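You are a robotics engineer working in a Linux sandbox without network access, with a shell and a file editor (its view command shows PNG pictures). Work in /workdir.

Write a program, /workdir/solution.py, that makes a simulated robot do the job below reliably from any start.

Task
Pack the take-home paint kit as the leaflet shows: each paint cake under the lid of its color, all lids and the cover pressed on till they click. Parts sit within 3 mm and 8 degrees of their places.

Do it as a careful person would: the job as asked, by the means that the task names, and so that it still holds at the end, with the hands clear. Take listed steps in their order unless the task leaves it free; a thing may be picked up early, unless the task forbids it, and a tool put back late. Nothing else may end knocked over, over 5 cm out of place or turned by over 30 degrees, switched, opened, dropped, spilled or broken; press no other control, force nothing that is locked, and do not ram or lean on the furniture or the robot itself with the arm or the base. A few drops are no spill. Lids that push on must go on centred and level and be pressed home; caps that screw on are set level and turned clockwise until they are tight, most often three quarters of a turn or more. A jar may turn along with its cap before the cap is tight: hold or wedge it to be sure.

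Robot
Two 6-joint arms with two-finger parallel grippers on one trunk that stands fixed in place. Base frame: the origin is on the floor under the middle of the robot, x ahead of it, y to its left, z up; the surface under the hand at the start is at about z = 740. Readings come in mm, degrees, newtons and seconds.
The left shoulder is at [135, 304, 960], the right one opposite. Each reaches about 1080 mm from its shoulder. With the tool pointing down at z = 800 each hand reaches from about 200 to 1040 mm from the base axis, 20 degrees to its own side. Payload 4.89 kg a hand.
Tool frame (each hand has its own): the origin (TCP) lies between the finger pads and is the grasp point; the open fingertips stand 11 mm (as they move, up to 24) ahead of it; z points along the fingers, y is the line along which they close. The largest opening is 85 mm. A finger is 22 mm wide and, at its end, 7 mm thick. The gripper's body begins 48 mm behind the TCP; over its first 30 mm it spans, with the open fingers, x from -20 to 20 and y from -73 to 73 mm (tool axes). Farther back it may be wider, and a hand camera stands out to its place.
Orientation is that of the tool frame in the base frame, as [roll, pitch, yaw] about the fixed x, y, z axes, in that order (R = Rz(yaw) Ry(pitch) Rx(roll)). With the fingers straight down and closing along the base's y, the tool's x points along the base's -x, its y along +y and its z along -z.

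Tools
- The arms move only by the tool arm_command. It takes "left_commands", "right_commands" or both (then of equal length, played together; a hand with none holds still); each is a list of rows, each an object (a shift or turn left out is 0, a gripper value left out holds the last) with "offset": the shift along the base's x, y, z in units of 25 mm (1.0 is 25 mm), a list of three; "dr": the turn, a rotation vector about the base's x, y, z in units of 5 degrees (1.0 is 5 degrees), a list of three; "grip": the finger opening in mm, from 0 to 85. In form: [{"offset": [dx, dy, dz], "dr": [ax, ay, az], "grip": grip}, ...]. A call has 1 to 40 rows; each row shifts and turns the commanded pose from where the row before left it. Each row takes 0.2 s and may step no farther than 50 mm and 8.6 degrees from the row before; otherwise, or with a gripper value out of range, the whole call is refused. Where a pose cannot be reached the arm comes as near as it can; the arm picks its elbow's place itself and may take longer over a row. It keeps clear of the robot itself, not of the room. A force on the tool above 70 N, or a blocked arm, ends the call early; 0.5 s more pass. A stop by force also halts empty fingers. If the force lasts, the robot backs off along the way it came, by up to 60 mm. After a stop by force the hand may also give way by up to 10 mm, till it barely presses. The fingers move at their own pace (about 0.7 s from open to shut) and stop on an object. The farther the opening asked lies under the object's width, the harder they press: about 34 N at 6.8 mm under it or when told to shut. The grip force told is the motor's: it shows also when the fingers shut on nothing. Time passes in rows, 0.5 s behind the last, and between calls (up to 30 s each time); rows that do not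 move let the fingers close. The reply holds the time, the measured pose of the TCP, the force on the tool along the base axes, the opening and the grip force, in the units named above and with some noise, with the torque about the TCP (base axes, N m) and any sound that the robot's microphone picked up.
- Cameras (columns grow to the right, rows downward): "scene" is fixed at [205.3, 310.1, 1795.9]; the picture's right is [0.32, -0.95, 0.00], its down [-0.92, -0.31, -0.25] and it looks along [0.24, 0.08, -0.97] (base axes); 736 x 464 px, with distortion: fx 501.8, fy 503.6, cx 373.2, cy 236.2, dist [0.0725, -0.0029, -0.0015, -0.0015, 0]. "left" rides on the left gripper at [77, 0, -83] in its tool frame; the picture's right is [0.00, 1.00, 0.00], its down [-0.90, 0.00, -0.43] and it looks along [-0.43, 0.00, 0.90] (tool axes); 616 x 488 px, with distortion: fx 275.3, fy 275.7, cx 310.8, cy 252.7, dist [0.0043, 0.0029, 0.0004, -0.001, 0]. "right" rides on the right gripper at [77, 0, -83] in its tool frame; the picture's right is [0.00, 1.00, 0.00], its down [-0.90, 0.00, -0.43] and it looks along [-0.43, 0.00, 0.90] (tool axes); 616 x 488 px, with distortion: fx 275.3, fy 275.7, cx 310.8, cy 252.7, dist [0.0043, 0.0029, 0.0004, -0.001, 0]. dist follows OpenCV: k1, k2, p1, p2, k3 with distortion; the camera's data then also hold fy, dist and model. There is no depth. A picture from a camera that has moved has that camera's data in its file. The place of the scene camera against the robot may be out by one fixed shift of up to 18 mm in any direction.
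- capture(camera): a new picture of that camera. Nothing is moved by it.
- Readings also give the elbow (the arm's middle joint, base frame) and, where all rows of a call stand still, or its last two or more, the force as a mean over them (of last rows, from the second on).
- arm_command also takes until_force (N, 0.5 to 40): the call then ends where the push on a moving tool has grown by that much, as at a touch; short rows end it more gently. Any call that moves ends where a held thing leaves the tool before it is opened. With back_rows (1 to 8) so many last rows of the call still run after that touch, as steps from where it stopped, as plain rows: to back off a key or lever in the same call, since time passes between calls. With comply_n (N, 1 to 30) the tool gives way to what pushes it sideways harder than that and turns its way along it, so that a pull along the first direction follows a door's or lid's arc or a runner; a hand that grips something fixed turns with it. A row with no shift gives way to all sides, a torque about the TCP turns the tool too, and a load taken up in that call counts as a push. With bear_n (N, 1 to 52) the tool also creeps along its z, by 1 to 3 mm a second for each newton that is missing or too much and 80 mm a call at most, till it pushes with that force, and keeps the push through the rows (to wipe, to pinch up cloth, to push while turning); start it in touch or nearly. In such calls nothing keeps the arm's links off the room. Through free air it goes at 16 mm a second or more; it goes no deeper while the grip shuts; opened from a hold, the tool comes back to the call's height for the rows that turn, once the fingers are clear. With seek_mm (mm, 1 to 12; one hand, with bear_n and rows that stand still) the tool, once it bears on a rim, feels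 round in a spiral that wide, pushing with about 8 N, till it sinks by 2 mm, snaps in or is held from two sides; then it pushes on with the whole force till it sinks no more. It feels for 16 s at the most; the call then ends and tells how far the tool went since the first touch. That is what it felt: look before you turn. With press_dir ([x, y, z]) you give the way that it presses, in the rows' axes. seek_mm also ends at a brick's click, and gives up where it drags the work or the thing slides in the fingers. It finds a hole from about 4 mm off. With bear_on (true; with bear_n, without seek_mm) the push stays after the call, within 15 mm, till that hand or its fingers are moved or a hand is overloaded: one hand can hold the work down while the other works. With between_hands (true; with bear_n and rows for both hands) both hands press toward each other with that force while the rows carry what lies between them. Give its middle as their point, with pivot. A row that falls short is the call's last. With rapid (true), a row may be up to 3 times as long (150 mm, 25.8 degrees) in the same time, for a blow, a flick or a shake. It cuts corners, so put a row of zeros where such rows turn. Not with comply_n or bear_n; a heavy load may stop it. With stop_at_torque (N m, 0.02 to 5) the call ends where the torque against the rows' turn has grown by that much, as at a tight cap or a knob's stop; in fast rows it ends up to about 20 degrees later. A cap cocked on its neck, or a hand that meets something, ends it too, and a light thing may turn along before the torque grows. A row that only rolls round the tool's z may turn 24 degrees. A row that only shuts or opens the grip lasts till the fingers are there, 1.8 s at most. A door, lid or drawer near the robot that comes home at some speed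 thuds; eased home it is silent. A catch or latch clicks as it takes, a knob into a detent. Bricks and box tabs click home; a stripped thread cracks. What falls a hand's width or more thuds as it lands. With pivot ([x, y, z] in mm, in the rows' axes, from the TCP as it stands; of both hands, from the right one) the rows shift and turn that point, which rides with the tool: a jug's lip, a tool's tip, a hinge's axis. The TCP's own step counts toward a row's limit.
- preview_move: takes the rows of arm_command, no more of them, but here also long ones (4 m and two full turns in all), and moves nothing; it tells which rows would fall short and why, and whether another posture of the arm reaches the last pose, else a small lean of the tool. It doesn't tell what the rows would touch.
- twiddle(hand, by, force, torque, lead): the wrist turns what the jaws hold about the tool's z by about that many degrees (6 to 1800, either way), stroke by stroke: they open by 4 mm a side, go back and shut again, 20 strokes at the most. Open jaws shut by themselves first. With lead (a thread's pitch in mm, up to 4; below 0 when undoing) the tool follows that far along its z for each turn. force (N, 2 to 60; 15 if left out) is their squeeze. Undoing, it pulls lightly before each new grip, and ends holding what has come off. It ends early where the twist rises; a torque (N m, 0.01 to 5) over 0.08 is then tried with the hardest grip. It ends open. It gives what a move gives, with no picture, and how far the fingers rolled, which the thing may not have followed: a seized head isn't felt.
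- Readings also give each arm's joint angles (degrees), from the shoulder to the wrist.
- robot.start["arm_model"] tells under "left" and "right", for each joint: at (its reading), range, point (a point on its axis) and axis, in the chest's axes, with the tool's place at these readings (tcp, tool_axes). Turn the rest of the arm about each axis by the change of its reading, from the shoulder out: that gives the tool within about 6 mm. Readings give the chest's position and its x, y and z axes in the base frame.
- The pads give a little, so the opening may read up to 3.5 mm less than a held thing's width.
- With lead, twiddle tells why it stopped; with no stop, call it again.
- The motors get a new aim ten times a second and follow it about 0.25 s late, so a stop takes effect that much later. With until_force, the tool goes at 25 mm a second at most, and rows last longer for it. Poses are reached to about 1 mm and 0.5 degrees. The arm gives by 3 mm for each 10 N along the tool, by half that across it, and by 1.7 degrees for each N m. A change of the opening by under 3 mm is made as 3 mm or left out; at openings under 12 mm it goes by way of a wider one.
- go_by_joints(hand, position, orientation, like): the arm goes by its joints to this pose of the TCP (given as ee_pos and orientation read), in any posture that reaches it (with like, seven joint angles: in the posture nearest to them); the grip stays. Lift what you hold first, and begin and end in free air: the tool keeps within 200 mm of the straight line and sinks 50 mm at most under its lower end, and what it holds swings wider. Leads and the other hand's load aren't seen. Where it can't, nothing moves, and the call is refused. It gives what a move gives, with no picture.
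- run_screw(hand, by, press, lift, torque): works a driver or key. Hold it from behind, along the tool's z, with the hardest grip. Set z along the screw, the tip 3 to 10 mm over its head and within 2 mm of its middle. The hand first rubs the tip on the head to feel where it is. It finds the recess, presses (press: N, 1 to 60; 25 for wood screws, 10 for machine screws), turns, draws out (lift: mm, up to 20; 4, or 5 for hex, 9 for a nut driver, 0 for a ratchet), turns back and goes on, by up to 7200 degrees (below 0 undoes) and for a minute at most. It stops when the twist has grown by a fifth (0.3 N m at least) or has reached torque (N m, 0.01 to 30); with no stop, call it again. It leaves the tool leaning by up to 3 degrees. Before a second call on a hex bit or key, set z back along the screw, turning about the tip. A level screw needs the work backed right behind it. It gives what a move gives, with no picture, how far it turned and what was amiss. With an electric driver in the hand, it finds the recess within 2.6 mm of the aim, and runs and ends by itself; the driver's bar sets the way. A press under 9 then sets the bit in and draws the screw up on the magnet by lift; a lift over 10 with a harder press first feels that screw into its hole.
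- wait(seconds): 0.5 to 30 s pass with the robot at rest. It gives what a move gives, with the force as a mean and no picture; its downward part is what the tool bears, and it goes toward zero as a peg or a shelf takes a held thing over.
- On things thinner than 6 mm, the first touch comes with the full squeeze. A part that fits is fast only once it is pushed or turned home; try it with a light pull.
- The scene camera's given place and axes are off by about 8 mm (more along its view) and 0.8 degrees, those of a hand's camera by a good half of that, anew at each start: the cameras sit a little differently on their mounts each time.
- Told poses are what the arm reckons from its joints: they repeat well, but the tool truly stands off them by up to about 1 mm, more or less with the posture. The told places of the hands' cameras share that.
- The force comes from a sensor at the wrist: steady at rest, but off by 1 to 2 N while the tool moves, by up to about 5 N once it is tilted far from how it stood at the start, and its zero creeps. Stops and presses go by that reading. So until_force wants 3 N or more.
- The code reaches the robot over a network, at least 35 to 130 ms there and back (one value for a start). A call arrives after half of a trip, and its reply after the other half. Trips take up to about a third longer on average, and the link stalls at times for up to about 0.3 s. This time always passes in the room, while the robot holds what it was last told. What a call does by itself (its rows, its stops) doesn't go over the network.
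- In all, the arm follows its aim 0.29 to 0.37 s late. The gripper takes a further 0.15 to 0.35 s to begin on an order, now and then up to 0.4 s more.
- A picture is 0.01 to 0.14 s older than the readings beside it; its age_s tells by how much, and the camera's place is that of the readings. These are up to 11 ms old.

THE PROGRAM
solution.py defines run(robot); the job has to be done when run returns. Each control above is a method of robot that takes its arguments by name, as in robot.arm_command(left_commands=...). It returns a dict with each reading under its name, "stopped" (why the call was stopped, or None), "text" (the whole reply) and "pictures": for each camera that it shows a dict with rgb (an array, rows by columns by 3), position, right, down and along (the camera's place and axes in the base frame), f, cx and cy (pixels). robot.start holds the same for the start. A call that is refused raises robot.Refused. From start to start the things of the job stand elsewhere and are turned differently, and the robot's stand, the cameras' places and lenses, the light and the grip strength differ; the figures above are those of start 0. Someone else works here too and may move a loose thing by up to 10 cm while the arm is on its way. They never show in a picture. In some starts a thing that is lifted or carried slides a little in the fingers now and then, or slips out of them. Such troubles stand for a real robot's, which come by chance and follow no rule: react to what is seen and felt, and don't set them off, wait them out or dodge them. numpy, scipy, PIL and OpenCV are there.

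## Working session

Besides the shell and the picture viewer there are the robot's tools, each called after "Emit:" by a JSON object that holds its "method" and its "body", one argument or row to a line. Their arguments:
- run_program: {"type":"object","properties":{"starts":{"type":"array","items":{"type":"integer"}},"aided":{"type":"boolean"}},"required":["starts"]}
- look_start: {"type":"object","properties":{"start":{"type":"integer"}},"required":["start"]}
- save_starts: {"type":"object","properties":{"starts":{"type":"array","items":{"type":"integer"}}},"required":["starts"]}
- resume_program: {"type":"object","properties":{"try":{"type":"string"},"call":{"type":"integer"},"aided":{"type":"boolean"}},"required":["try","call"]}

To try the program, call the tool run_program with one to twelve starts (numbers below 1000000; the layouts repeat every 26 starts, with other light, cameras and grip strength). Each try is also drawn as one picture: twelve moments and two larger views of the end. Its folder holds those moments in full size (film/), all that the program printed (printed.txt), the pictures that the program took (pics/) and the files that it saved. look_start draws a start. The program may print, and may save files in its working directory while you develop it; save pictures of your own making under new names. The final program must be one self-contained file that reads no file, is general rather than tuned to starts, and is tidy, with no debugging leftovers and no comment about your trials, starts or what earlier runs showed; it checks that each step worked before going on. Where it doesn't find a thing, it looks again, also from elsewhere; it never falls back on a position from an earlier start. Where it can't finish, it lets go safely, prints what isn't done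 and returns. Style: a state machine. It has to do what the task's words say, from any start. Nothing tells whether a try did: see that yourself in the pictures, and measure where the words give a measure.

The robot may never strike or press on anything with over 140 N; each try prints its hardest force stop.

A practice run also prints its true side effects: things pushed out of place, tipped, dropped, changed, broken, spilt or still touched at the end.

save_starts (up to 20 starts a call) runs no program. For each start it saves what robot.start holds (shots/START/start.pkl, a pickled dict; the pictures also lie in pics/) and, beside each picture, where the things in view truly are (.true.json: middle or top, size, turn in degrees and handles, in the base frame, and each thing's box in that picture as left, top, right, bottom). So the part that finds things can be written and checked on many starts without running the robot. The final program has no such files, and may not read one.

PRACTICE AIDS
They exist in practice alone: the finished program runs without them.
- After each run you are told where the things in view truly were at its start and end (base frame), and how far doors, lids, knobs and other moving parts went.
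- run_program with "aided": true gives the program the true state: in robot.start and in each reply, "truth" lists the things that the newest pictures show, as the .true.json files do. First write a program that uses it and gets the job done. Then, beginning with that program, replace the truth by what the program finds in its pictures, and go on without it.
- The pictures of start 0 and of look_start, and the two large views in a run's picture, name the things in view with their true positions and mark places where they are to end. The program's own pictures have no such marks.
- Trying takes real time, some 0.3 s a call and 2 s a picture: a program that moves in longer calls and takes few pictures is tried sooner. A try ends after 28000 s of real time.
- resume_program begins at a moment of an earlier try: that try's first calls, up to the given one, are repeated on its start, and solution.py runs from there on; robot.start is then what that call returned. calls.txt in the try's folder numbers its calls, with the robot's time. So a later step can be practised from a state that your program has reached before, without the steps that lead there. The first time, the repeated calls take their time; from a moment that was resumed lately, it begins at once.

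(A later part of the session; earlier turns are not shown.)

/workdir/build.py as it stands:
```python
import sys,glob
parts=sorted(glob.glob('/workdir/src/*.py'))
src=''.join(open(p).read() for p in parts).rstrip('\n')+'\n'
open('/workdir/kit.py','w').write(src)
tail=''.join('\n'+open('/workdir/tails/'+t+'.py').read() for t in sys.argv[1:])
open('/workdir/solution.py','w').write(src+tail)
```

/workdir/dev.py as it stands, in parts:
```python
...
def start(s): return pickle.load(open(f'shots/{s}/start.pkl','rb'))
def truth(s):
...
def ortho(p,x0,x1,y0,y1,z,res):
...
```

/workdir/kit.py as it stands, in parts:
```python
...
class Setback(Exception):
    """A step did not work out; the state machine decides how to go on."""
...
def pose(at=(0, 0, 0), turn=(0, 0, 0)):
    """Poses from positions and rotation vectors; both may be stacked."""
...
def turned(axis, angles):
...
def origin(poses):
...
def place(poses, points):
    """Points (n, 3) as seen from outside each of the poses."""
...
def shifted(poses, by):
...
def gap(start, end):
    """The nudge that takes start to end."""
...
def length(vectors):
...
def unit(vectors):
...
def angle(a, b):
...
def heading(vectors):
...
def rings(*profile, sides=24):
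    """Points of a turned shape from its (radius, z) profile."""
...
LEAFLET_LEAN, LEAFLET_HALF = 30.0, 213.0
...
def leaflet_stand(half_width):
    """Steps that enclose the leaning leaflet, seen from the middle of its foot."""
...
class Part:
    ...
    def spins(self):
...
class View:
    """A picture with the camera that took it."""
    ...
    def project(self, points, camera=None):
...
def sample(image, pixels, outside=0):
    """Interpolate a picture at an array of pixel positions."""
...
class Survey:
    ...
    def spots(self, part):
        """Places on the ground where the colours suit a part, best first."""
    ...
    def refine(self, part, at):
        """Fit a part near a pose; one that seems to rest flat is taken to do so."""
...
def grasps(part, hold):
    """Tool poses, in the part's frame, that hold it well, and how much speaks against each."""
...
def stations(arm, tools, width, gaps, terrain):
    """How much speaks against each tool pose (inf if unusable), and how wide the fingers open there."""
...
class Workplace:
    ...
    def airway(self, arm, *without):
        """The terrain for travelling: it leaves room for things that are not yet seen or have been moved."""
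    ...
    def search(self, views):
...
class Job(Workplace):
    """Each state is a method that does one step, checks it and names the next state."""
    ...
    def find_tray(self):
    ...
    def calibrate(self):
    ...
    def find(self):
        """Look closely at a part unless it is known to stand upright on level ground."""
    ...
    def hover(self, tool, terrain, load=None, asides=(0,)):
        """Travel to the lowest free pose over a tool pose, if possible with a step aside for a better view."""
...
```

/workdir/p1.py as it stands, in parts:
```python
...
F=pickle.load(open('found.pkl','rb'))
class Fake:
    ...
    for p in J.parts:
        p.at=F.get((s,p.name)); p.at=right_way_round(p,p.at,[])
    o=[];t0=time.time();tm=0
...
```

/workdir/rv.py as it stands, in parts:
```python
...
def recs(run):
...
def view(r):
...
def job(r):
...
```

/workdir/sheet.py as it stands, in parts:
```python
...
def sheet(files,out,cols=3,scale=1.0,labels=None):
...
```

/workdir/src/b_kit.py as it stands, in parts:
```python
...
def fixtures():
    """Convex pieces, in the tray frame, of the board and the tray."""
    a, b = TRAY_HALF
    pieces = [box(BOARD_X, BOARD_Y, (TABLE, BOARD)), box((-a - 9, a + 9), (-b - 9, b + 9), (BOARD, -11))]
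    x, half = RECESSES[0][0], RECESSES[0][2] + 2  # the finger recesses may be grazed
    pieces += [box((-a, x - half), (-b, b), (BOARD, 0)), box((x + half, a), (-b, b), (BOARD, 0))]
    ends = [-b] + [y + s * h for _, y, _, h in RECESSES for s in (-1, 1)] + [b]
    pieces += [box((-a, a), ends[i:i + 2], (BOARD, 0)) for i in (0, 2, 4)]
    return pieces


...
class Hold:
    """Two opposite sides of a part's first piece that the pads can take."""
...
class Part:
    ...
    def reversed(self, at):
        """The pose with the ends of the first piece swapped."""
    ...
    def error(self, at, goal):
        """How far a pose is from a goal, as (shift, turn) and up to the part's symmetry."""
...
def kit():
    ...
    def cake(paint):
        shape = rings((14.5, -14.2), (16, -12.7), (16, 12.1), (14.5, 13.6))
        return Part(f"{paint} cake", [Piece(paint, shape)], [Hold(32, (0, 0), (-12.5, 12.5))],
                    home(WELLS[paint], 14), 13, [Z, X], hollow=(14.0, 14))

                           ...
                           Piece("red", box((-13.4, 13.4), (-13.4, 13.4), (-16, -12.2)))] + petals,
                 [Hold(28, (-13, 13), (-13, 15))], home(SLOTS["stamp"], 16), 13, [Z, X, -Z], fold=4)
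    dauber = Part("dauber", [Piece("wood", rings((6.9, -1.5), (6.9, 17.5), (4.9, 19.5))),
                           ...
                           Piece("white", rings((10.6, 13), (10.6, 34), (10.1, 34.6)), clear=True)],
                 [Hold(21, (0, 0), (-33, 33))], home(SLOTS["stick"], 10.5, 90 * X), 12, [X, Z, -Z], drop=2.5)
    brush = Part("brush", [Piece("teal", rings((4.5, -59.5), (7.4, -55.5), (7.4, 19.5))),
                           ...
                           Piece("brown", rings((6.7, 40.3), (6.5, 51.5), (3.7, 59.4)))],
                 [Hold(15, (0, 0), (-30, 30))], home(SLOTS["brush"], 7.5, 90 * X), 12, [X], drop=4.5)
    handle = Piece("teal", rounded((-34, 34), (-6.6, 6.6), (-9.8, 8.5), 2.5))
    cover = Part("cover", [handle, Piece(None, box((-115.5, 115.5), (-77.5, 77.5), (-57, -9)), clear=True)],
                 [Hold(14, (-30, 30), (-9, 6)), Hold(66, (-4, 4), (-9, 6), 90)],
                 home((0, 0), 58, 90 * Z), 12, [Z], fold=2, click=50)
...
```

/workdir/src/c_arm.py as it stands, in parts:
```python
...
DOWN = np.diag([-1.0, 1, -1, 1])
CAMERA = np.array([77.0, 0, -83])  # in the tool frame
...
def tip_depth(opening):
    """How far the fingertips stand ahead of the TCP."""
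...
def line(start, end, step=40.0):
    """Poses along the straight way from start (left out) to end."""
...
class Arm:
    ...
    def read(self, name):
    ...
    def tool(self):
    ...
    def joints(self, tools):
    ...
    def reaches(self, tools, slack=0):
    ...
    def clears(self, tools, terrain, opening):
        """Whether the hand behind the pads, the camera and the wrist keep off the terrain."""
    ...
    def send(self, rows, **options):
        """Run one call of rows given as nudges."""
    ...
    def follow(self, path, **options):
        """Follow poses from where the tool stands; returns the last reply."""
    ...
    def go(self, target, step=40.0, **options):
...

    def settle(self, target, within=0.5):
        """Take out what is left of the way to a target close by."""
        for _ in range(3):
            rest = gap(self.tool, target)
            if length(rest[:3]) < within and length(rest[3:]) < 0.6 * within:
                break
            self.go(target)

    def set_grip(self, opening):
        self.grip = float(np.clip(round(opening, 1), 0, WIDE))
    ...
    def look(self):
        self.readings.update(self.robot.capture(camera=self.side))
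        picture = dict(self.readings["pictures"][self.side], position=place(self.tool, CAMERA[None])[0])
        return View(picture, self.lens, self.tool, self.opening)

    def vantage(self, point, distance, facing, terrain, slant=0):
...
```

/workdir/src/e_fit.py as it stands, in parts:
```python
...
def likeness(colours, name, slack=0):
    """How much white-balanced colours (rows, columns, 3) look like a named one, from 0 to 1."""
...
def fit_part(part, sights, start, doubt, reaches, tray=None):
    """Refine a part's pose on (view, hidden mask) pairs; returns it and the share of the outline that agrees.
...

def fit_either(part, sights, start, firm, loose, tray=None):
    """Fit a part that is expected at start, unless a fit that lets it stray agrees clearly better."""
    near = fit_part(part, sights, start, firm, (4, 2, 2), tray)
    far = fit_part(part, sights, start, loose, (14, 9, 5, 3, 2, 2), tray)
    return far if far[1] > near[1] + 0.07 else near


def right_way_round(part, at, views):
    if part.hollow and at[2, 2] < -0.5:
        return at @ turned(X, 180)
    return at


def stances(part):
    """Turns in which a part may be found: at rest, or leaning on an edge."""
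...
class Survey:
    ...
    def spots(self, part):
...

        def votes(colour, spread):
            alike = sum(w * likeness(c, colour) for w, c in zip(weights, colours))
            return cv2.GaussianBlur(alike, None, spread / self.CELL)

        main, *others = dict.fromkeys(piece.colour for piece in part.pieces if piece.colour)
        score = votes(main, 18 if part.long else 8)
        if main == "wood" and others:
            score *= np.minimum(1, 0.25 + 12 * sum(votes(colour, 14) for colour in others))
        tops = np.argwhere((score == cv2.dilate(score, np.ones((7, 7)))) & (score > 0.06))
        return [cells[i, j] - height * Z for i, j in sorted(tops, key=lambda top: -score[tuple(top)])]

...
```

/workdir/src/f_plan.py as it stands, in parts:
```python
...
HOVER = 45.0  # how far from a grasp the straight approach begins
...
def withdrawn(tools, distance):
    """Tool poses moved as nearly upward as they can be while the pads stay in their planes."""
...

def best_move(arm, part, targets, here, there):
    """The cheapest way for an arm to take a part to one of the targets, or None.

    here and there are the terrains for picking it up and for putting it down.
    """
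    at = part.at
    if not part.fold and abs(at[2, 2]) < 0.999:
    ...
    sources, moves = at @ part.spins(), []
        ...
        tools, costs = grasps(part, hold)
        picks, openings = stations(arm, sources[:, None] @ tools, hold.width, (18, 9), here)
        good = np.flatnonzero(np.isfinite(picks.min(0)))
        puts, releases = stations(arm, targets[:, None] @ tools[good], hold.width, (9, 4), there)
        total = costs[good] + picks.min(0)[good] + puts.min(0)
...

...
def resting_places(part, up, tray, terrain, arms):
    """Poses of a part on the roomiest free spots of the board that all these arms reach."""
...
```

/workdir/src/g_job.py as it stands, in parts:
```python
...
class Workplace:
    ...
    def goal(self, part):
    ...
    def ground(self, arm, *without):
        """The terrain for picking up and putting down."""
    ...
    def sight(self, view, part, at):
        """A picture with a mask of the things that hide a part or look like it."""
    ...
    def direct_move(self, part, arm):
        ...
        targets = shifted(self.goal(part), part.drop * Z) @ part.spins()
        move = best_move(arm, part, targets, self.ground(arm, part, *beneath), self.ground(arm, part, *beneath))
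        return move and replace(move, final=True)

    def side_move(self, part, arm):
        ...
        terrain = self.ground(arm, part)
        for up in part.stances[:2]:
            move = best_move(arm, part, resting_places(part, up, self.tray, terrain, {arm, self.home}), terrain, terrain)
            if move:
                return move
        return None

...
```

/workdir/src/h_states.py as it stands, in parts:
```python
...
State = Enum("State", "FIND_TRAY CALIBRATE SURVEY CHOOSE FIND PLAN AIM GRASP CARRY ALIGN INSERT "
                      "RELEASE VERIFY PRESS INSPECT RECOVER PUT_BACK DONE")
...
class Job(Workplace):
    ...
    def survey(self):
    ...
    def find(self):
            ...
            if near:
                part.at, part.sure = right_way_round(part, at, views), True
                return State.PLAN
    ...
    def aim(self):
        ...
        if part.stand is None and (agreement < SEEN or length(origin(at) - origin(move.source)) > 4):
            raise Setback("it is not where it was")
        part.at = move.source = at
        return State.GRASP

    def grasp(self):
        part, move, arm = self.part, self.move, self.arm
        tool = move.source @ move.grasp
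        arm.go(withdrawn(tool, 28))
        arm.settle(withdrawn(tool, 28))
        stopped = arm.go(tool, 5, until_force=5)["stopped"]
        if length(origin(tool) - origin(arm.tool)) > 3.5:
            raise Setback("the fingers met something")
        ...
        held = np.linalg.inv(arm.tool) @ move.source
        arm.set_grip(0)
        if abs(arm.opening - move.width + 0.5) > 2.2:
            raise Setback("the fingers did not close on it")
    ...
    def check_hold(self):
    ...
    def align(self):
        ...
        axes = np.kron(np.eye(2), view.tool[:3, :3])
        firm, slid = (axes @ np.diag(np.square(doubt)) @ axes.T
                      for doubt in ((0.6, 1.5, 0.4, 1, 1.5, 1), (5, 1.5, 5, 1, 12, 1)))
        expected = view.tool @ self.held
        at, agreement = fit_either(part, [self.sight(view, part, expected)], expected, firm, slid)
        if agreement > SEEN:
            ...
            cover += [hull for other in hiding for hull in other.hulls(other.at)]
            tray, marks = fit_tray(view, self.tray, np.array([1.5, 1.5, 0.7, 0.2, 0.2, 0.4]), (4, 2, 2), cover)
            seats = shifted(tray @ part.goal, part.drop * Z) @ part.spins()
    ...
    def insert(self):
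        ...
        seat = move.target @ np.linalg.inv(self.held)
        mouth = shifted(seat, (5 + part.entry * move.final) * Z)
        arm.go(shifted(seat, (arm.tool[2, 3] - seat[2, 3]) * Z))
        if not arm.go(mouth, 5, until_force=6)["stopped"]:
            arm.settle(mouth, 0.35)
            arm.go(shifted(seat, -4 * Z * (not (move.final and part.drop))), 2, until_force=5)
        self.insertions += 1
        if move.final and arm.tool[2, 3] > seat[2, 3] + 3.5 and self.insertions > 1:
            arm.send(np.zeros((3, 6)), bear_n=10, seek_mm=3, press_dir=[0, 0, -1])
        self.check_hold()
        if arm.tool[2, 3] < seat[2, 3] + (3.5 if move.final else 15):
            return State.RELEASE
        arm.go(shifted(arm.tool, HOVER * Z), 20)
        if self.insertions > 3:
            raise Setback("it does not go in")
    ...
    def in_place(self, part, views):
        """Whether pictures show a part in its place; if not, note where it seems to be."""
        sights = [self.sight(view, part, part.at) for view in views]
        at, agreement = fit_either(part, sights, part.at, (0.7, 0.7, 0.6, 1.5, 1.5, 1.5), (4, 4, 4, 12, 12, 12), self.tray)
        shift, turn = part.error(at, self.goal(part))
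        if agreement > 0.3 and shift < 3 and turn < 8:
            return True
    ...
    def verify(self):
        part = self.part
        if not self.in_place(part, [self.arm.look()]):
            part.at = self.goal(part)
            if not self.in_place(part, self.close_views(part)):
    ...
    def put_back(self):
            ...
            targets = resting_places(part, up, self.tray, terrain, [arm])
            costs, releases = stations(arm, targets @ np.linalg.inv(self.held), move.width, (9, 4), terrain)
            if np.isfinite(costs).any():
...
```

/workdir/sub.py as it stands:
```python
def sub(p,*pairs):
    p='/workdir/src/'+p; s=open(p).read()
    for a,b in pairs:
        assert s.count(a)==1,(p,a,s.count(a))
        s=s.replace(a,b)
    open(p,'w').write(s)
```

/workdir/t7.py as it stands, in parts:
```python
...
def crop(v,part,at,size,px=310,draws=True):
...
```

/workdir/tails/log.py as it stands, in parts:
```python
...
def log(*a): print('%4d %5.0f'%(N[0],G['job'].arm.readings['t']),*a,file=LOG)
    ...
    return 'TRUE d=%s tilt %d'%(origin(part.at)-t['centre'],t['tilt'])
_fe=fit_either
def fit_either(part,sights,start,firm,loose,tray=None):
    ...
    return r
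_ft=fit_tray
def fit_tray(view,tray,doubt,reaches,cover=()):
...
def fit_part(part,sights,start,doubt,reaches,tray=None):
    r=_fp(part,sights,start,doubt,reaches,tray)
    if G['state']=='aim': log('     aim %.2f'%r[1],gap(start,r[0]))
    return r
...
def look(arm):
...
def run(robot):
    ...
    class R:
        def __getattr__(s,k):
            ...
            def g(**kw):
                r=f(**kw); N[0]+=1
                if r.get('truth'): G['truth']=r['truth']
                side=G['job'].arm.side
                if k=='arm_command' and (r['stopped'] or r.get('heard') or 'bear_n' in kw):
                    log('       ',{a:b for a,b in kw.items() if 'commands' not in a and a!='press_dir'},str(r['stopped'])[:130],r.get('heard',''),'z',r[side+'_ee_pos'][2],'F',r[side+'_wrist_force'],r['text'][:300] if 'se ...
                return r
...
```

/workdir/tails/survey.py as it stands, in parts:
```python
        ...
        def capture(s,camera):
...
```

Emit:
{"method": "run_program", "body": {
  "starts": [0,8],
  "aided": true
}}

```text
start 0: the program ran to its end; ended at 266 s after 185 calls; force stops 0; side effects: none; picture: runs/013_start0/film.png
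truly, at the start (base frame, mm): paint cake middle [583.0, 140.0, 766.0], turned -45.0 degrees; paint cake middle [315.0, 157.0, 760.0], turned 87.0 degrees; paint cake middle [574.0, 316.0, 766.0], turned -107.0 degrees; paint cake middle [674.0, 215.0, 756.0], turned 83.0 degrees; paint cake middle [423.0, 137.0, 766.0], turned -4.0 degrees; paint cake middle [498.0, 261.0, 766.0], turned -9.0 degrees; paint dauber middle [419.0, 86.0, 771.0], turned -19.0 degrees; flower stamp middle [285.0, 240.0, 754.0], turned 161.0 degrees; wooden house middle [370.0, 675.0, 772.0], turned -90.0 degrees; kit brush middle [369.0, 322.0, 759.0], turned -14.0 degrees; paste stick middle [343.0, 799.0, 762.0], turned 89.0 degrees; paint lid middle [335.0, 78.0, 753.0], turned -114.0 degrees; paint lid middle [364.0, 375.0, 757.0], turned 1.0 degrees; paint lid middle [619.0, 435.0, 757.0], turned -86.0 degrees; paint lid middle [396.0, 255.0, 757.0], turned -5.0 degrees; paint lid middle [500.0, 108.0, 757.0], turned -145.0 degrees
truly, at the end (base frame, mm): paint cake middle [583.0, 140.0, 766.0], turned -45.0 degrees; paint cake middle [315.0, 157.0, 760.0], turned 87.0 degrees; paint cake middle [574.0, 316.0, 766.0], turned -107.0 degrees; paint cake middle [674.0, 215.0, 756.0], turned 83.0 degrees; paint cake middle [423.0, 137.0, 766.0], turned -4.0 degrees; paint cake middle [498.0, 261.0, 766.0], turned -9.0 degrees; paint dauber middle [419.0, 86.0, 771.0], turned -19.0 degrees; flower stamp middle [285.0, 240.0, 754.0], turned 161.0 degrees; wooden house middle [370.0, 675.0, 772.0], turned -90.0 degrees; kit brush middle [369.0, 322.0, 759.0], turned -14.0 degrees; paste stick middle [343.0, 799.0, 762.0], turned 89.0 degrees; paint lid middle [335.0, 78.0, 753.0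], turned -114.0 degrees; paint lid middle [364.0, 375.0, 757.0], turned 1.0 degrees; paint lid middle [619.0, 435.0, 757.0], turned -86.0 degrees; paint lid middle [396.0, 255.0, 757.0], turned -5.0 degrees; paint lid middle [500.0, 108.0, 757.0], turned -145.0 degrees
[]
A [0.39 0.3  0.31 0.21 0.19 0.21 0.54 0.59 0.32 0.18 0.19 0.26 7.76] [1.07 0.98]
B [0.39 0.49 0.45 0.26 0.2  0.21 0.38 0.47 0.41 0.23 0.25 0.24 6.59] [0.66 0.94]
C [0.52 0.32 0.4  0.24 0.23 0.23 0.6  0.5  0.4  0.23 0.24 0.22 6.61] [1.01 0.97]
D [0.42 0.37 0.34 0.14 0.23 0.24 0.28 0.23 0.29 0.27 0.24 0.24 4.94] [0.58 0.38]

start 8: the program ran to its end; ended at 256 s after 182 calls; force stops 0; side effects: none; picture: runs/013_start8/film.png
truly, at the start (base frame, mm): paint cake middle [422.0, 110.0, 759.0], turned -79.0 degrees; paint cake middle [600.0, 259.0, 766.0], turned 86.0 degrees; paint cake middle [423.0, 255.0, 766.0], turned 135.0 degrees; paint cake middle [525.0, 167.0, 766.0], turned 37.0 degrees; paint cake middle [619.0, 474.0, 766.0], turned -48.0 degrees; paint cake middle [527.0, 399.0, 766.0], turned -177.0 degrees; paint dauber middle [575.0, 308.0, 771.0], turned -96.0 degrees; flower stamp middle [340.0, 316.0, 768.0], turned 174.0 degrees; wooden house middle [370.0, 725.0, 772.0], turned -90.0 degrees; kit brush middle [380.0, 333.0, 759.0], turned -90.0 degrees; paste stick middle [377.0, 633.0, 762.0], turned 4.0 degrees; paint lid middle [323.0, 192.0, 753.0], turned 45.0 degrees; paint lid middle [612.0, 183.0, 757.0], turned 75.0 degrees; paint lid middle [349.0, 569.0, 757.0], turned 141.0 degrees; paint lid middle [362.0, 442.0, 757.0], turned -63.0 degrees; paint lid middle [329.0, 127.0, 752.0], turned 142.0 degrees
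truly, at the end (base frame, mm): paint cake middle [422.0, 110.0, 759.0], turned -79.0 degrees; paint cake middle [600.0, 259.0, 766.0], turned 86.0 degrees; paint cake middle [423.0, 255.0, 766.0], turned 135.0 degrees; paint cake middle [525.0, 167.0, 766.0], turned 37.0 degrees; paint cake middle [619.0, 474.0, 766.0], turned -48.0 degrees; paint cake middle [527.0, 399.0, 766.0], turned -177.0 degrees; paint dauber middle [575.0, 308.0, 771.0], turned -96.0 degrees; flower stamp middle [340.0, 316.0, 768.0], turned 174.0 degrees; wooden house middle [370.0, 725.0, 772.0], turned -90.0 degrees; kit brush middle [380.0, 333.0, 759.0], turned -90.0 degrees; paste stick middle [377.0, 633.0, 762.0], turned 4.0 degrees; paint lid middle [323.0, 192.0, 753.0], turned 45.0 degrees; paint lid middle [612.0, 183.0, 757.0], turned 75.0 degrees; paint lid middle [349.0, 569.0, 757.0], turned 141.0 degrees; paint lid middle [362.0, 442.0, 757.0], turned -63.0 degrees; paint lid middle [329.0, 127.0, 752.0], turned 142.0 degrees
[]
A [0.23 0.25 0.43 0.19 0.14 0.15 0.29 0.41 0.34 0.3  0.25 0.17 7.16] [0.56 0.92]
B [0.19 0.54 0.46 0.22 0.18 0.2  0.32 0.43 0.37 0.21 0.17 0.15 6.45] [0.64 0.86]
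C [0.25 0.28 0.23 0.23 0.18 0.2  0.21 0.51 0.3  0.24 0.09 0.16 6.45] [0.36 1.03]
D [0.5  0.27 0.36 0.22 0.24 0.21 0.42 0.32 0.34 0.22 0.13 0.18 4.88] [0.94 0.52]
```

```bash
cd /workdir && cat > e1.py <<'E'
from sub import sub
sub('c_arm.py',("""        self.readings.update(self.robot.capture(camera=self.side))
        picture = dict(self.readings["pictures"][self.side], position=place(self.tool, CAMERA[None])[0])
        return View(picture, self.lens, self.tool, self.opening)
""","""        \"\"\"A picture, placed by the tool's pose so that eye and hand agree.\"\"\"
        picture = self.robot.capture(camera=self.side)["pictures"][self.side]
        return View(dict(picture, position=place(self.tool, CAMERA[None])[0]), self.lens, self.tool, self.opening)
"""))
sub('c_arm.py',('''    def settle(self, target, within=0.5):
        """Take out what is left of the way to a target close by."""
        for _ in range(3):
            rest = gap(self.tool, target)
            if length(rest[:3]) < within and length(rest[3:]) < 0.6 * within:
                break
            self.go(target)

''',''))
E
python e1.py; python build.py log
sed -i 's|    return View(dev.load_pic(r\[.file.\]),Lens|    pic=dev.load_pic(r["file"])\n    if r["run"]>"013": pic["position"]=place(r["tool"],CAMERA[None])[0]\n    return View(pic,Lens|' rv.py
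cat > d1.py <<'E'
from rv import *
R=[r for r in recs('012_start1') if 353<=r['n']<=357]
J,p=job(R[0]); S=J.search([view(r) for r in R])
print([s.round() for s in S.spots(p)[:12]])
at=pose((389,674,761))@turned(Y,20)@turned(Z,-90)@turned(X,-90)
a,sc=S.refine(p,at); print(origin(a),sc,a[:3,2])
sheet([crop(view(r),p,a,90,400) for r in R],'v/a.png',3)
E
python d1.py
```

```text
[array([229., 696., 739.]), array([229., 762., 739.]), array([229., 648., 739.]), array([229., 540., 739.]), array([241., 537., 739.]), array([229., 579., 739.]), array([241., 489., 739.]), array([229., 867., 739.]), array([394., 675., 751.]), array([322., 552., 742.]), array([322., 531., 742.]), array([325., 705., 743.])]
[391.3 674.  761.5] 0.8584288750139152 [ 0.9 -0.  -0.4]
```

View /workdir/v/a.png

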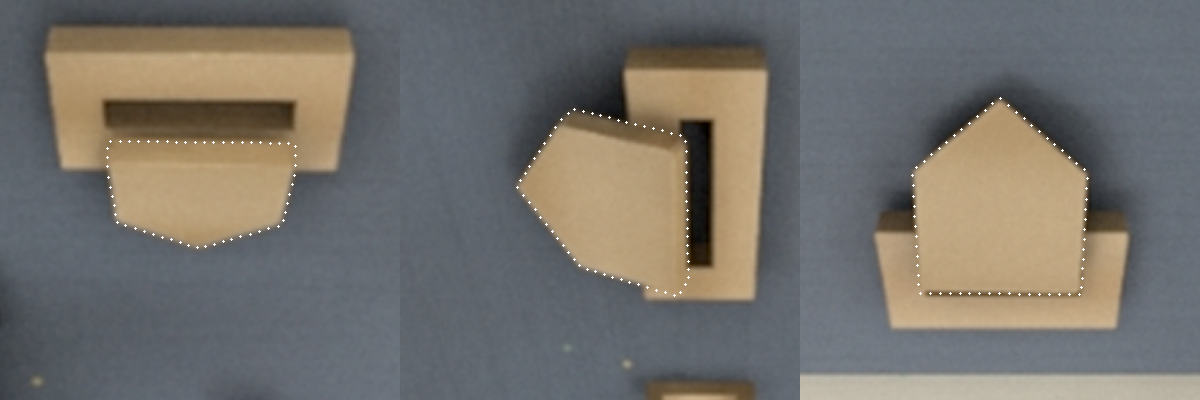

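```bash
cd /workdir && cat > e1.py <<'E'
from sub import sub
sub('e_fit.py',
('''def fit_either(part, sights, start, firm, loose, tray=None):
    """Fit a part that is expected at start, unless a fit that lets it stray agrees clearly better."""
    near = fit_part(part, sights, start, firm, (4, 2, 2), tray)
    far = fit_part(part, sights, start, loose, (14, 9, 5, 3, 2, 2), tray)
    return far if far[1] > near[1] + 0.07 else near


def right_way_round(part, at, views):
    if part.hollow and at[2, 2] < -0.5:
        return at @ turned(X, 180)
    return at
''','''def fit_expected(part, sights, start, doubts, tray=None):
    """Fit a part that is expected at start, with three ever wider doubts.

    The farther a fit lets the part stray, the better it has to agree to be chosen.
    """
    fits = [fit_part(part, sights, start, doubt, (14, 9, 5, 3, 2, 2)[skip:], tray) for doubt, skip in zip(doubts, (2, 0, 0))]
    return fits[np.argmax([agreement - handicap for (_, agreement), handicap in zip(fits, (0, 0.06, 0.16))])]


def hollow_vote(view, hidden, part, at):
    """Above 0 if the rim of a recess shows at the part's hollow end, below 0 if that end is plain."""
    radius, z = part.hollow
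    facing = np.sign(z) * unit(origin(view.camera) - origin(at @ pose(z * Z))) @ at[:3, 2]
    spokes = rings(*[(radius + r, z) for r in np.arange(-4, 3.1, 0.25)], sides=120)
    pixels = view.project(place(at, spokes)).reshape(-1, 120, 2)
    seen = sample(hidden, pixels, 1).reshape(-1, 24, 5).max((0, 2)) < 0.5
    if facing < 0.4 or seen.sum() < 8:
        return 0
    colours = sample(view.rgb * view.lens.gain.astype(np.float32), pixels).reshape(-1, 24, 5, 3).mean(2) + 4
    glow = np.log(colours.max(-1) / np.median(colours[:8].max(-1), 0))
    own = np.where(length(unit(colours) - np.median(unit(colours[:8]), (0, 1))) < 0.1, glow, -1)
    rim = np.max([own[8 + k:21 + k] for k in range(2, 8)], 0)
    groove = (np.minimum(rim, 0) - glow[8:21]).max(0).clip(0)
    return np.clip(groove[seen].mean() / 0.035 - 1, -1, 1.5) * facing * seen.mean()


def right_way_round(part, sights, at):
    """The pose, or the one with the ends swapped if the pictures speak for that."""
    ways = [at, part.reversed(at)]
    votes = [sum(hollow_vote(*sight, part, way) for sight in sights) for way in ways] if part.hollow else (0, 0)
    return ways[int(votes[1] > votes[0] + 0.1)]
'''),
('''        def votes(colour, spread):
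            alike = sum(w * likeness(c, colour) for w, c in zip(weights, colours))
            return cv2.GaussianBlur(alike, None, spread / self.CELL)

        main, *others = dict.fromkeys(piece.colour for piece in part.pieces if piece.colour)
        score = votes(main, 18 if part.long else 8)
''','''        def votes(colour, spread):
            alike = sum(w * likeness(c, colour) for w, c in zip(weights, colours))
            return cv2.GaussianBlur(alike, None, spread / self.CELL)

        main, *others = dict.fromkeys(piece.colour for piece in part.pieces if piece.colour)
        score = votes(main, 18) if part.long else votes(main, 8) - votes(main, 20)
        if part.at is not None:
            score *= 1 + 2 * (length(cells - origin(part.at)) < 110)
'''),
("& (score > 0.06))","& (score > 0.04))"))
sub('b_kit.py',
("RECESSES[0][2] + 2  # the finger recesses may be grazed","RECESSES[0][2] - 1"),
("90 * X), 12, [X, Z, -Z], drop=2.5)","90 * X), 13, [X, Z, -Z], drop=7.5)"),
("90 * X), 12, [X], drop=4.5)","90 * X), 10, [X], drop=4.5)"),
("hollow=(14.0, 14))","hollow=(14.0, 13.8))"))
sub('g_job.py',
('''        for up in part.stances[:2]:
            move = best_move(arm, part, resting_places(part, up, self.tray, terrain, {arm, self.home}), terrain, terrain)
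            if move:
                return move
''','''        for up, detour in zip(part.stances, (0, 12)):
            targets = resting_places(part, up, self.tray, terrain, {arm, self.home})
            move = best_move(arm, part, targets, terrain, terrain)
            if move:
                return replace(move, cost=move.cost + detour)
'''),
('''        move = best_move(arm, part, targets, self.ground(arm, part, *beneath), self.ground(arm, part, *beneath))
''','''        move = best_move(arm, part, targets, self.ground(arm, part, *beneath))
'''),("best_move(arm, part, targets, terrain, terrain)","best_move(arm, part, targets, terrain)"))
sub('f_plan.py',
('''def best_move(arm, part, targets, here, there):
    """The cheapest way for an arm to take a part to one of the targets, or None.

    here and there are the terrains for picking it up and for putting it down.
    """
''','''def best_move(arm, part, targets, terrain):
    """The cheapest way for an arm to take a part to one of the targets, or None."""
'''),("(18, 9), here)","(18, 9), terrain)"),("(9, 4), there)","(9, 4), terrain)"))
sub('h_states.py',
("part.at, part.sure = right_way_round(part, at, views), True","part.at, part.sure = right_way_round(part, survey.sights, at), True"),
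('''            raise Setback("it is not where it was")
''','''            raise Setback("it is not where it was")
        if at[2, 2] > 0.7 and right_way_round(part, [sight], at) is not at:
            part.at = part.reversed(at)
            return State.PLAN
'''),
('''        arm.go(withdrawn(tool, 28))
        arm.settle(withdrawn(tool, 28))
        stopped = arm.go(tool, 5, until_force=5)["stopped"]
''','''        near = withdrawn(tool, 28)
        stopped = arm.follow(np.concatenate([line(arm.tool, near, 5), line(near, tool, 5)]), until_force=5)["stopped"]
'''),
('''        arm.set_grip(0)
''','''        held[1, 3] = 0  # the fingers centre it
        arm.set_grip(0)
'''),
('''        firm, slid = (axes @ np.diag(np.square(doubt)) @ axes.T
                      for doubt in ((0.6, 1.5, 0.4, 1, 1.5, 1), (5, 1.5, 5, 1, 12, 1)))
''','''        firm, slid, twisted = (0.5, 0.7, 0.4, 1, 1, 1), (4, 0.7, 4, 1, 1, 1), (5, 1.5, 5, 5, 12, 5)
        doubts = [axes @ np.diag(np.square(doubt)) @ axes.T for doubt in (firm, slid, twisted)]
'''),
("fit_either(part, [self.sight(view, part, expected)], expected, firm, slid)","fit_expected(part, [self.sight(view, part, expected)], expected, doubts)"),
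("tray, marks = fit_tray(view, self.tray, np.array([1.5, 1.5, 0.7, 0.2, 0.2, 0.4]), (4, 2, 2), cover)","tray, _ = fit_tray(view, self.tray, np.array([1.5, 1.5, 0.25, 0.1, 0.1, 0.4]), (4, 2, 2), cover)"),
('''        mouth = shifted(seat, (5 + part.entry * move.final) * Z)
        arm.go(shifted(seat, (arm.tool[2, 3] - seat[2, 3]) * Z))
        if not arm.go(mouth, 5, until_force=6)["stopped"]:
            arm.settle(mouth, 0.35)
            arm.go(shifted(seat, -4 * Z * (not (move.final and part.drop))), 2, until_force=5)
        self.insertions += 1
        if move.final and arm.tool[2, 3] > seat[2, 3] + 3.5 and self.insertions > 1:
            arm.send(np.zeros((3, 6)), bear_n=10, seek_mm=3, press_dir=[0, 0, -1])
        self.check_hold()
        if arm.tool[2, 3] < seat[2, 3] + (3.5 if move.final else 15):
            return State.RELEASE
        arm.go(shifted(arm.tool, HOVER * Z), 20)
''','''        rim = (part.entry - part.drop) * move.final

        def height():
            return arm.tool[2, 3] - seat[2, 3]

        self.insertions += 1
        arm.go(shifted(seat, height() * Z))
        if not arm.go(shifted(seat, (rim + 4) * Z), 5, until_force=6)["stopped"]:
            if move.final and part.drop:
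                for aside in np.outer((0, 1, -1, 2, -2), move.target[:3, 2]):
                    if aside.any():
                        arm.go(shifted(seat, aside + (rim + 4) * Z))
                    if not arm.go(shifted(seat, aside), 2, until_force=3.5)["stopped"] or height() < 1.5:
                        break
            else:
                arm.go(shifted(seat, -4 * Z), 2, until_force=5)
                if move.final and height() > rim / 2:
                    arm.send(np.zeros((3, 6)), bear_n=10, seek_mm=3, press_dir=[0, 0, -1])
        self.check_hold()
        if height() < (rim / 2 if move.final else 15):
            return State.RELEASE
        arm.go(shifted(arm.tool, HOVER * Z), 20)
'''),
('''        at, agreement = fit_either(part, sights, part.at, (0.7, 0.7, 0.6, 1.5, 1.5, 1.5), (4, 4, 4, 12, 12, 12), self.tray)
        shift, turn = part.error(at, self.goal(part))
''','''        doubts = (0.7, 0.7, 0.6, 1.5, 1.5, 1.5), (4, 4, 4, 1.5, 1.5, 1.5), (4, 4, 4, 12, 12, 12)
        at, agreement = fit_expected(part, sights, part.at, doubts, self.tray)
        at = right_way_round(part, sights, at)
        shift, turn = part.error(at, self.goal(part))
'''),
('''        if not self.in_place(part, [self.arm.look()]):
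''','''        if not (part.click and self.arm.clicked) and not self.in_place(part, [self.arm.look()]):
'''))
import re
s=open('tails/log.py').read()
a=s.index('_fe=fit_either'); b=s.index('_ft=fit_tray')
s=s[:a]+'''_fe=fit_expected
def fit_expected(part,sights,start,doubts,tray=None):
    G['fits']=[]; r=_fe(part,sights,start,doubts,tray); F=G.pop('fits')
    R=np.kron(np.eye(2),sights[0][0].tool[:3,:3].T) if np.ndim(doubts[0])==2 else np.eye(6)
    log('     fit',part.name,' '.join('%.2f%s'%(f[1],'*'*(f is r)) for f in F),R@gap(start,r[0]))
    return r
_hv=hollow_vote
def hollow_vote(*a):
    r=_hv(*a)
    if r: G.setdefault('votes',[]).append(round(float(r),1))
    return r
_rw=right_way_round
def right_way_round(part,sights,at):
    G['votes']=[]; r=_rw(part,sights,at)
    if part.hollow and (r is not at or at[2,2]<.7 or min(map(abs,G['votes']+[1]))<.4): log('     ends',part.name,G['votes'],'FLIP'*(r is not at))
    return r
'''+s[b:]
s=s.replace("    if G['state']=='aim': log(","    if 'fits' in G: G['fits'].append(r)\n    if G['state']=='aim': log(")
s=s.replace("r['text'][:300] if 'seek_mm' in kw else ''","r['text'][:0]")
s=s.replace("                if r.get('truth')","                if 'seek_mm' in kw: G['notes'].append('seek '+G['job'].part.name); open('seek.txt','a').write('%d %s\\n'%(N[0],r['text']))\n                if r.get('truth')")
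open('tails/log.py','w').write(s)
E
python e1.py; python build.py log
cat > o4.py <<'E'
from rv import *
for run in ('012_start0','012_start1','012_start8','012_start12'):
    o=[]
    for r in recs(run):
        J,p=job(r)
        if p.hollow and r['state'] in('aim','verify','find') and p.at is not None:
            v=view(r); S=J.sight(v,p,p.at); at,sc=fit_part(p,[S],p.at,(2,2,.5,1,1,1),(6,3,2,2))
            if sc>.4: o.append('%s%s:%.1f'%(r['state'][0],p.name.split()[1][0],hollow_vote(*S,p,at)-hollow_vote(*S,p,p.reversed(at))))
    print(' '.join(o))
E
python o4.py; python d1.py
```

```text
fc:1.1 fc:1.1 fc:1.1 ac:1.3 vc:1.3 fc:0.0 fc:0.8 fc:1.5 ac:1.5 vc:1.4 ac:1.3 vc:1.3 ac:1.3 vc:1.3 ac:1.3 vc:1.3 fc:-0.4 fc:0.0 fc:-0.5 ac:0.3 fc:0.8 fc:0.0 fc:0.5 ac:-0.7 fc:-0.7 fc:-0.7 fc:-0.6 ac:-0.8 vc:-0.8 fl:0.0 fl:0.6 fl:0.9 al:0.6 vl:0.0 al:0.8 vl:0.0 fl:0.2 al:0.8 vl:0.0 fl:0.0 fl:0.0 fl:0.0 al:0.0 vl:0.0 fl:0.0 fl:0.0 fl:0.0 al:0.0 vl:0.0 fl:0.0 fl:0.0 fl:0.0 al:0.0 vl:0.0 fl:0.0 fl:0.0 fl:0.0 al:0.0 vl:0.0 fl:0.0 fl:0.0 fl:0.0 al:0.0 vl:0.0 fl:0.0 fl:0.0 fl:0.0 al:0.0 vl:0.0 fl:0.0 fl:0.0 fl:0.0 al:0.0 vl:0.0 fl:0.0 fl:0.0 fl:0.0 al:0.0 vl:0.0
fc:0.0 fc:0.9 fc:1.5 ac:1.2 vc:1.3 ac:1.3 vc:1.3 ac:1.3 vc:1.3 ac:1.3 vc:1.3 ac:1.3 vc:1.3 ac:1.3 vc:1.3 fl:0.7 fl:0.8 al:0.8 vl:0.0 al:0.8 vl:0.0 al:0.8 vl:0.0 al:0.8 fl:0.8 fl:0.8 fl:0.7 al:0.9 vl:0.0 fl:0.7 al:0.8 vl:0.0 al:0.9 vl:0.0
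ac:1.3 vc:1.3 ac:1.3 vc:1.3 fc:0.0 fc:0.9 fc:1.5 ac:1.0 vc:1.2 ac:1.3 vc:1.3 ac:1.3 vc:1.3 ac:1.3 vc:1.3 al:0.8 vl:0.0 fl:0.4 fl:0.5 fl:0.9 al:0.9 vl:0.0 al:0.8 vl:0.0 al:0.7 vl:0.0 al:0.8 vl:0.0 fl:0.0 fl:0.5 fl:0.9 al:1.0 vl:0.0
fc:0.0 fc:0.9 fc:1.5 ac:1.2 vc:1.3 ac:1.4 vc:1.4 ac:1.3 vc:1.4 ac:1.3 vc:1.3 ac:1.3 vc:1.3 ac:1.3 vc:1.3 fl:0.0 fl:0.6 fl:0.9 al:0.6 vl:0.0 al:0.8 vl:0.0 fl:0.5 fl:0.8 al:0.8 vl:0.0 al:0.8 vl:0.0 al:0.9 vl:0.0 al:0.8 vl:0.0
[array([394., 675., 751.]), array([229., 411., 739.]), array([241., 879., 739.]), array([256., 441., 739.]), array([247., 855., 739.]), array([247., 798., 739.]), array([325., 579., 743.]), array([256., 579., 739.]), array([247., 705., 739.]), array([244., 645., 739.]), array([256., 528., 739.]), array([247., 753., 739.])]
[391.3 674.  761.5] 0.8584288750139152 [ 0.9 -0.  -0.4]
```

```bash
cd /workdir && sed -i 's/p.at=right_way_round(p,p.at,\[\])/p.at=p.reversed(p.at) if p.hollow and p.at[2,2]<-.5 else p.at/' p1.py && cat > d2.py <<'E'
import sys; sys.argv=sys.argv[:1]
from p1 import *
s=9
J=Job(Fake()); J.tray=F[s,'tray']; J.arm.lens.calibrated=True
J.leaflet=[place(np.linalg.inv(J.tray)@F[s,'foot'],p) for p in leaflet_stand(LEAFLET_HALF)]
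for p in J.parts: p.at=J.goal(p); p.done=True
p=J.parts[-1]; p.at=F[s,'cover']; p.done=False; arm=J.arm; T=J.ground(arm,p)
print(origin(p.at),heading(p.at[:3,0]),origin(J.tray),heading(J.tray[:3,0]))
for hold in p.holds:
    tools,costs=grasps(p,hold); W=((p.at@p.spins())[:,None]@tools).reshape(-1,4,4)
    tilt,inc=angle(W[:,:3,2],-Z),abs(angle(W[:,:3,1],Z)-90)
    r=arm.reaches(W); print(hold.width,len(W),'max tilt',tilt.max(),'reach',r.sum(),np.unique(tilt[r].round()))
    for h in (20,30,45,60): print('  hover',h,(r&arm.reaches(withdrawn(W,h))).sum())
    print('  clears',(r&arm.clears(W,T,hold.width+18)).sum())
    c,o=stations(arm,W,hold.width,(18,9),T); print('  st',np.isfinite(c).sum())
    print(arm.joints(W[r])[:5])
E
python d2.py
```

```text
[1124.   282.8  805.3] 105.51704080174203 [848.4  64.8 768.6] -44.99303459948736
14 2026 max tilt 170.8345924440607 reach 0 []
  hover 20 0
  hover 30 0
  hover 45 0
  hover 60 0
  clears 0
  st 0
[]Traceback (most recent call last):
  File "/workdir/d2.py", line 12, in <module>
    r=arm.reaches(W); print(hold.width,len(W),'max tilt',tilt.max(),'reach',r.sum(),np.unique(tilt[r].round()))
                                                         ~~~~~~~~^^
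    return umr_maximum(a, axis, None, out, keepdims, initial, where)
ValueError: zero-size array to reduction operation maximum which has no identity
```

```bash
cd /workdir && cat > e1.py <<'E'
from sub import sub
sub('b_kit.py',("Hold(66, (-4, 4), (-9, 6), 90)","Hold(68, (-5, 5), (-9, 6.5), 90)"))
sub('f_plan.py',("(18, 9), terrain)","(17, 9), terrain)"))
E
python e1.py; python build.py log; python d2.py
```

```text
[1124.   282.8  805.3] 105.51704080174203 [848.4  64.8 768.6] -44.99303459948736
14 2026 max tilt 170.8345924440607 reach 0 []
  hover 20 0
  hover 30 0
  hover 45 0
  hover 60 0
  clears 0
  st 0
[]
68 1732 max tilt 178.07701095776392 reach 0 []
  hover 20 0
  hover 30 0
  hover 45 0
  hover 60 0
  clears 0
  st 0
[]
```

```bash
cd /workdir && cat > d3.py <<'E'
from kit import *
import dev
for s in range(26):
    S=dev.start(s); T=dev.truth(s); br=[t['centre'] for t in T if 'brush' in t['name']][0]; h=[t for t in T if 'house' in t['name']][0]
    out=[]
    for cam in ('scene','left','right'):
        p=S['pictures'][cam]; im=dev.ortho(p,200,1300,-200,1100,818,2.0)
        m=(likeness(cv2.GaussianBlur(im.astype(np.float32),None,.7),'teal',4)>.5).astype(np.uint8)
        n,lab=cv2.connectedComponents(m)
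        for k in range(1,n):
            P=np.argwhere(lab==k)*-2.0+(1300,1100)
            if 100<len(P)<600:
                c=P.mean(0); w,v=np.linalg.eigh(np.cov(P.T))
                if length(c-br[:2])>90: out.append('(%d,%d) yaw-rel %d d=%d'%(*c,(np.degrees(np.arctan2(v[1,1],v[0,1])-np.arctan2(c[1]-420,c[0]-60))+90)%180-90,length(c-(60,420))))
    print(s,h['centre'][:2],h['yaw'],out)
E
python d3.py
```

```text
0 [370.0, 675.0] -90.0 ['(546,792) yaw-rel -38 d=612', '(553,787) yaw-rel -32 d=615']
1 [370.0, 675.0] -90.0 ['(576,874) yaw-rel -59 d=688', '(561,849) yaw-rel -59 d=660']
2 [810.0, 286.0] -135.0 ['(1037,279) yaw-rel 58 d=987', '(1036,272) yaw-rel 55 d=988']
3 [880.0, 287.0] -135.0 ['(1107,337) yaw-rel 56 d=1050', '(1081,309) yaw-rel 49 d=1027']
4 [720.0, 275.0] -90.0 ['(869,462) yaw-rel 88 d=810', '(840,177) yaw-rel -17 d=817']
5 [810.0, 216.0] -135.0 ['(1066,217) yaw-rel -17 d=1026', '(1036,218) yaw-rel -11 d=996', '(677,76) yaw-rel 57 d=706']
6 [845.0, 322.0] -135.0 ['(1032,297) yaw-rel 51 d=980', '(996,289) yaw-rel 42 d=946', '(708,166) yaw-rel -14 d=695']
7 [845.0, 251.0] -135.0 ['(1054,250) yaw-rel 35 d=1009', '(1047,249) yaw-rel 30 d=1002']
8 [370.0, 725.0] -90.0 ['(532,881) yaw-rel -45 d=660', '(356,422) yaw-rel -89 d=296', '(527,851) yaw-rel -40 d=635']
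9 [880.0, 286.0] -135.0 ['(1113,274) yaw-rel -66 d=1063', '(1098,286) yaw-rel -59 d=1047']
10 [810.0, 216.0] -135.0 ['(1063,262) yaw-rel 89 d=1016']
11 [810.0, 286.0] -135.0 ['(1084,248) yaw-rel 48 d=1038']
12 [370.0, 725.0] -90.0 ['(545,820) yaw-rel 50 d=628', '(524,826) yaw-rel 47 d=617']
13 [845.0, 180.0] -135.0 ['(1020,121) yaw-rel 61 d=1005']
14 [916.0, 251.0] -135.0 ['(1092,219) yaw-rel 55 d=1051', '(1079,208) yaw-rel 67 d=1041']
15 [370.0, 725.0] -90.0 ['(573,915) yaw-rel 64 d=713', '(563,883) yaw-rel 59 d=684']
16 [845.0, 180.0] -135.0 ['(1048,216) yaw-rel 59 d=1009', '(1047,227) yaw-rel 52 d=1005']
17 [880.0, 286.0] -135.0 ['(1029,271) yaw-rel 43 d=980', '(1014,262) yaw-rel 38 d=967']
18 [845.0, 180.0] -135.0 ['(1075,165) yaw-rel -46 d=1047']
19 [880.0, 357.0] -135.0 ['(1124,361) yaw-rel -1 d=1065', '(1089,373) yaw-rel -2 d=1030']
20 [845.0, 322.0] -135.0 ['(1042,277) yaw-rel -34 d=992', '(1038,297) yaw-rel -30 d=986']
21 [370.0, 725.0] -90.0 ['(472,926) yaw-rel 52 d=653', '(480,905) yaw-rel 50 d=641']
22 [845.0, 392.0] -135.0 ['(1097,401) yaw-rel 82 d=1037', '(567,208) yaw-rel 69 d=549']
23 [810.0, 357.0] -135.0 ['(1110,354) yaw-rel 14 d=1052', '(1063,369) yaw-rel 14 d=1005']
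24 [370.0, 725.0] -90.0 ['(515,820) yaw-rel 45 d=606', '(511,790) yaw-rel 44 d=584']
25 [845.0, 322.0] -135.0 ['(1127,266) yaw-rel -51 d=1078', '(1095,275) yaw-rel -46 d=1045']
```

```bash
cd /workdir && cat > tails/drag.py <<'E'
np.set_printoptions(suppress=True,linewidth=200,precision=1)
import pickle
def run(robot):
    J=Job(robot); J.find_tray(); J.calibrate(); J.survey(); arm=J.arm
    pickle.dump((J.tray,J.leaflet,{p.name:p.at for p in J.parts}),open('found.pkl','wb'))
    p=J.part=J.parts[-1]
    for force in (3,7,14):
        p.sure=False; J.find(); print(origin(p.at),heading(p.at[:3,0]),length((origin(p.at)-arm.base)[:2]))
        way=unit((arm.base-origin(p.at))*(1,1,0))
        point=origin(p.at)-9*Z+60*way
        leans = np.arange(-60, 61, 7.5)
        tips = turned(Y, leans) @ DOWN @ pose(np.outer(np.sign(leans), 11 * X) - tip_depth(0) * Z)
        tools = (pose(point) @ turned(Z, np.arange(0, 360, 15)))[:, None] @ tips
        costs,_=stations(arm,tools,0,(2,),J.ground(arm,p)); tool=tools.reshape(-1,4,4)[costs.argmin()]
        arm.grip=0.0; J.hover(tool,J.airway(arm)); arm.go(shifted(tool,8*Z)); arm.go(shifted(tool,-6*Z),2,until_force=3)
        a=arm.tool; r=arm.send(np.tile(np.append(2.5*way,[0,0,0]),(8,1)),bear_n=force,press_dir=[0,0,-1])
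        print(force,'tilt',angle(tool[:3,2],-Z),gap(tool,a)[:3],gap(a,arm.tool)[:3],r['left_wrist_force'],r['stopped'])
        arm.go(shifted(arm.tool,45*Z))
    p.sure=False; J.find(); print(origin(p.at),heading(p.at[:3,0]),length((origin(p.at)-arm.base)[:2]))
E
python build.py drag
```

```text
(no output)
```

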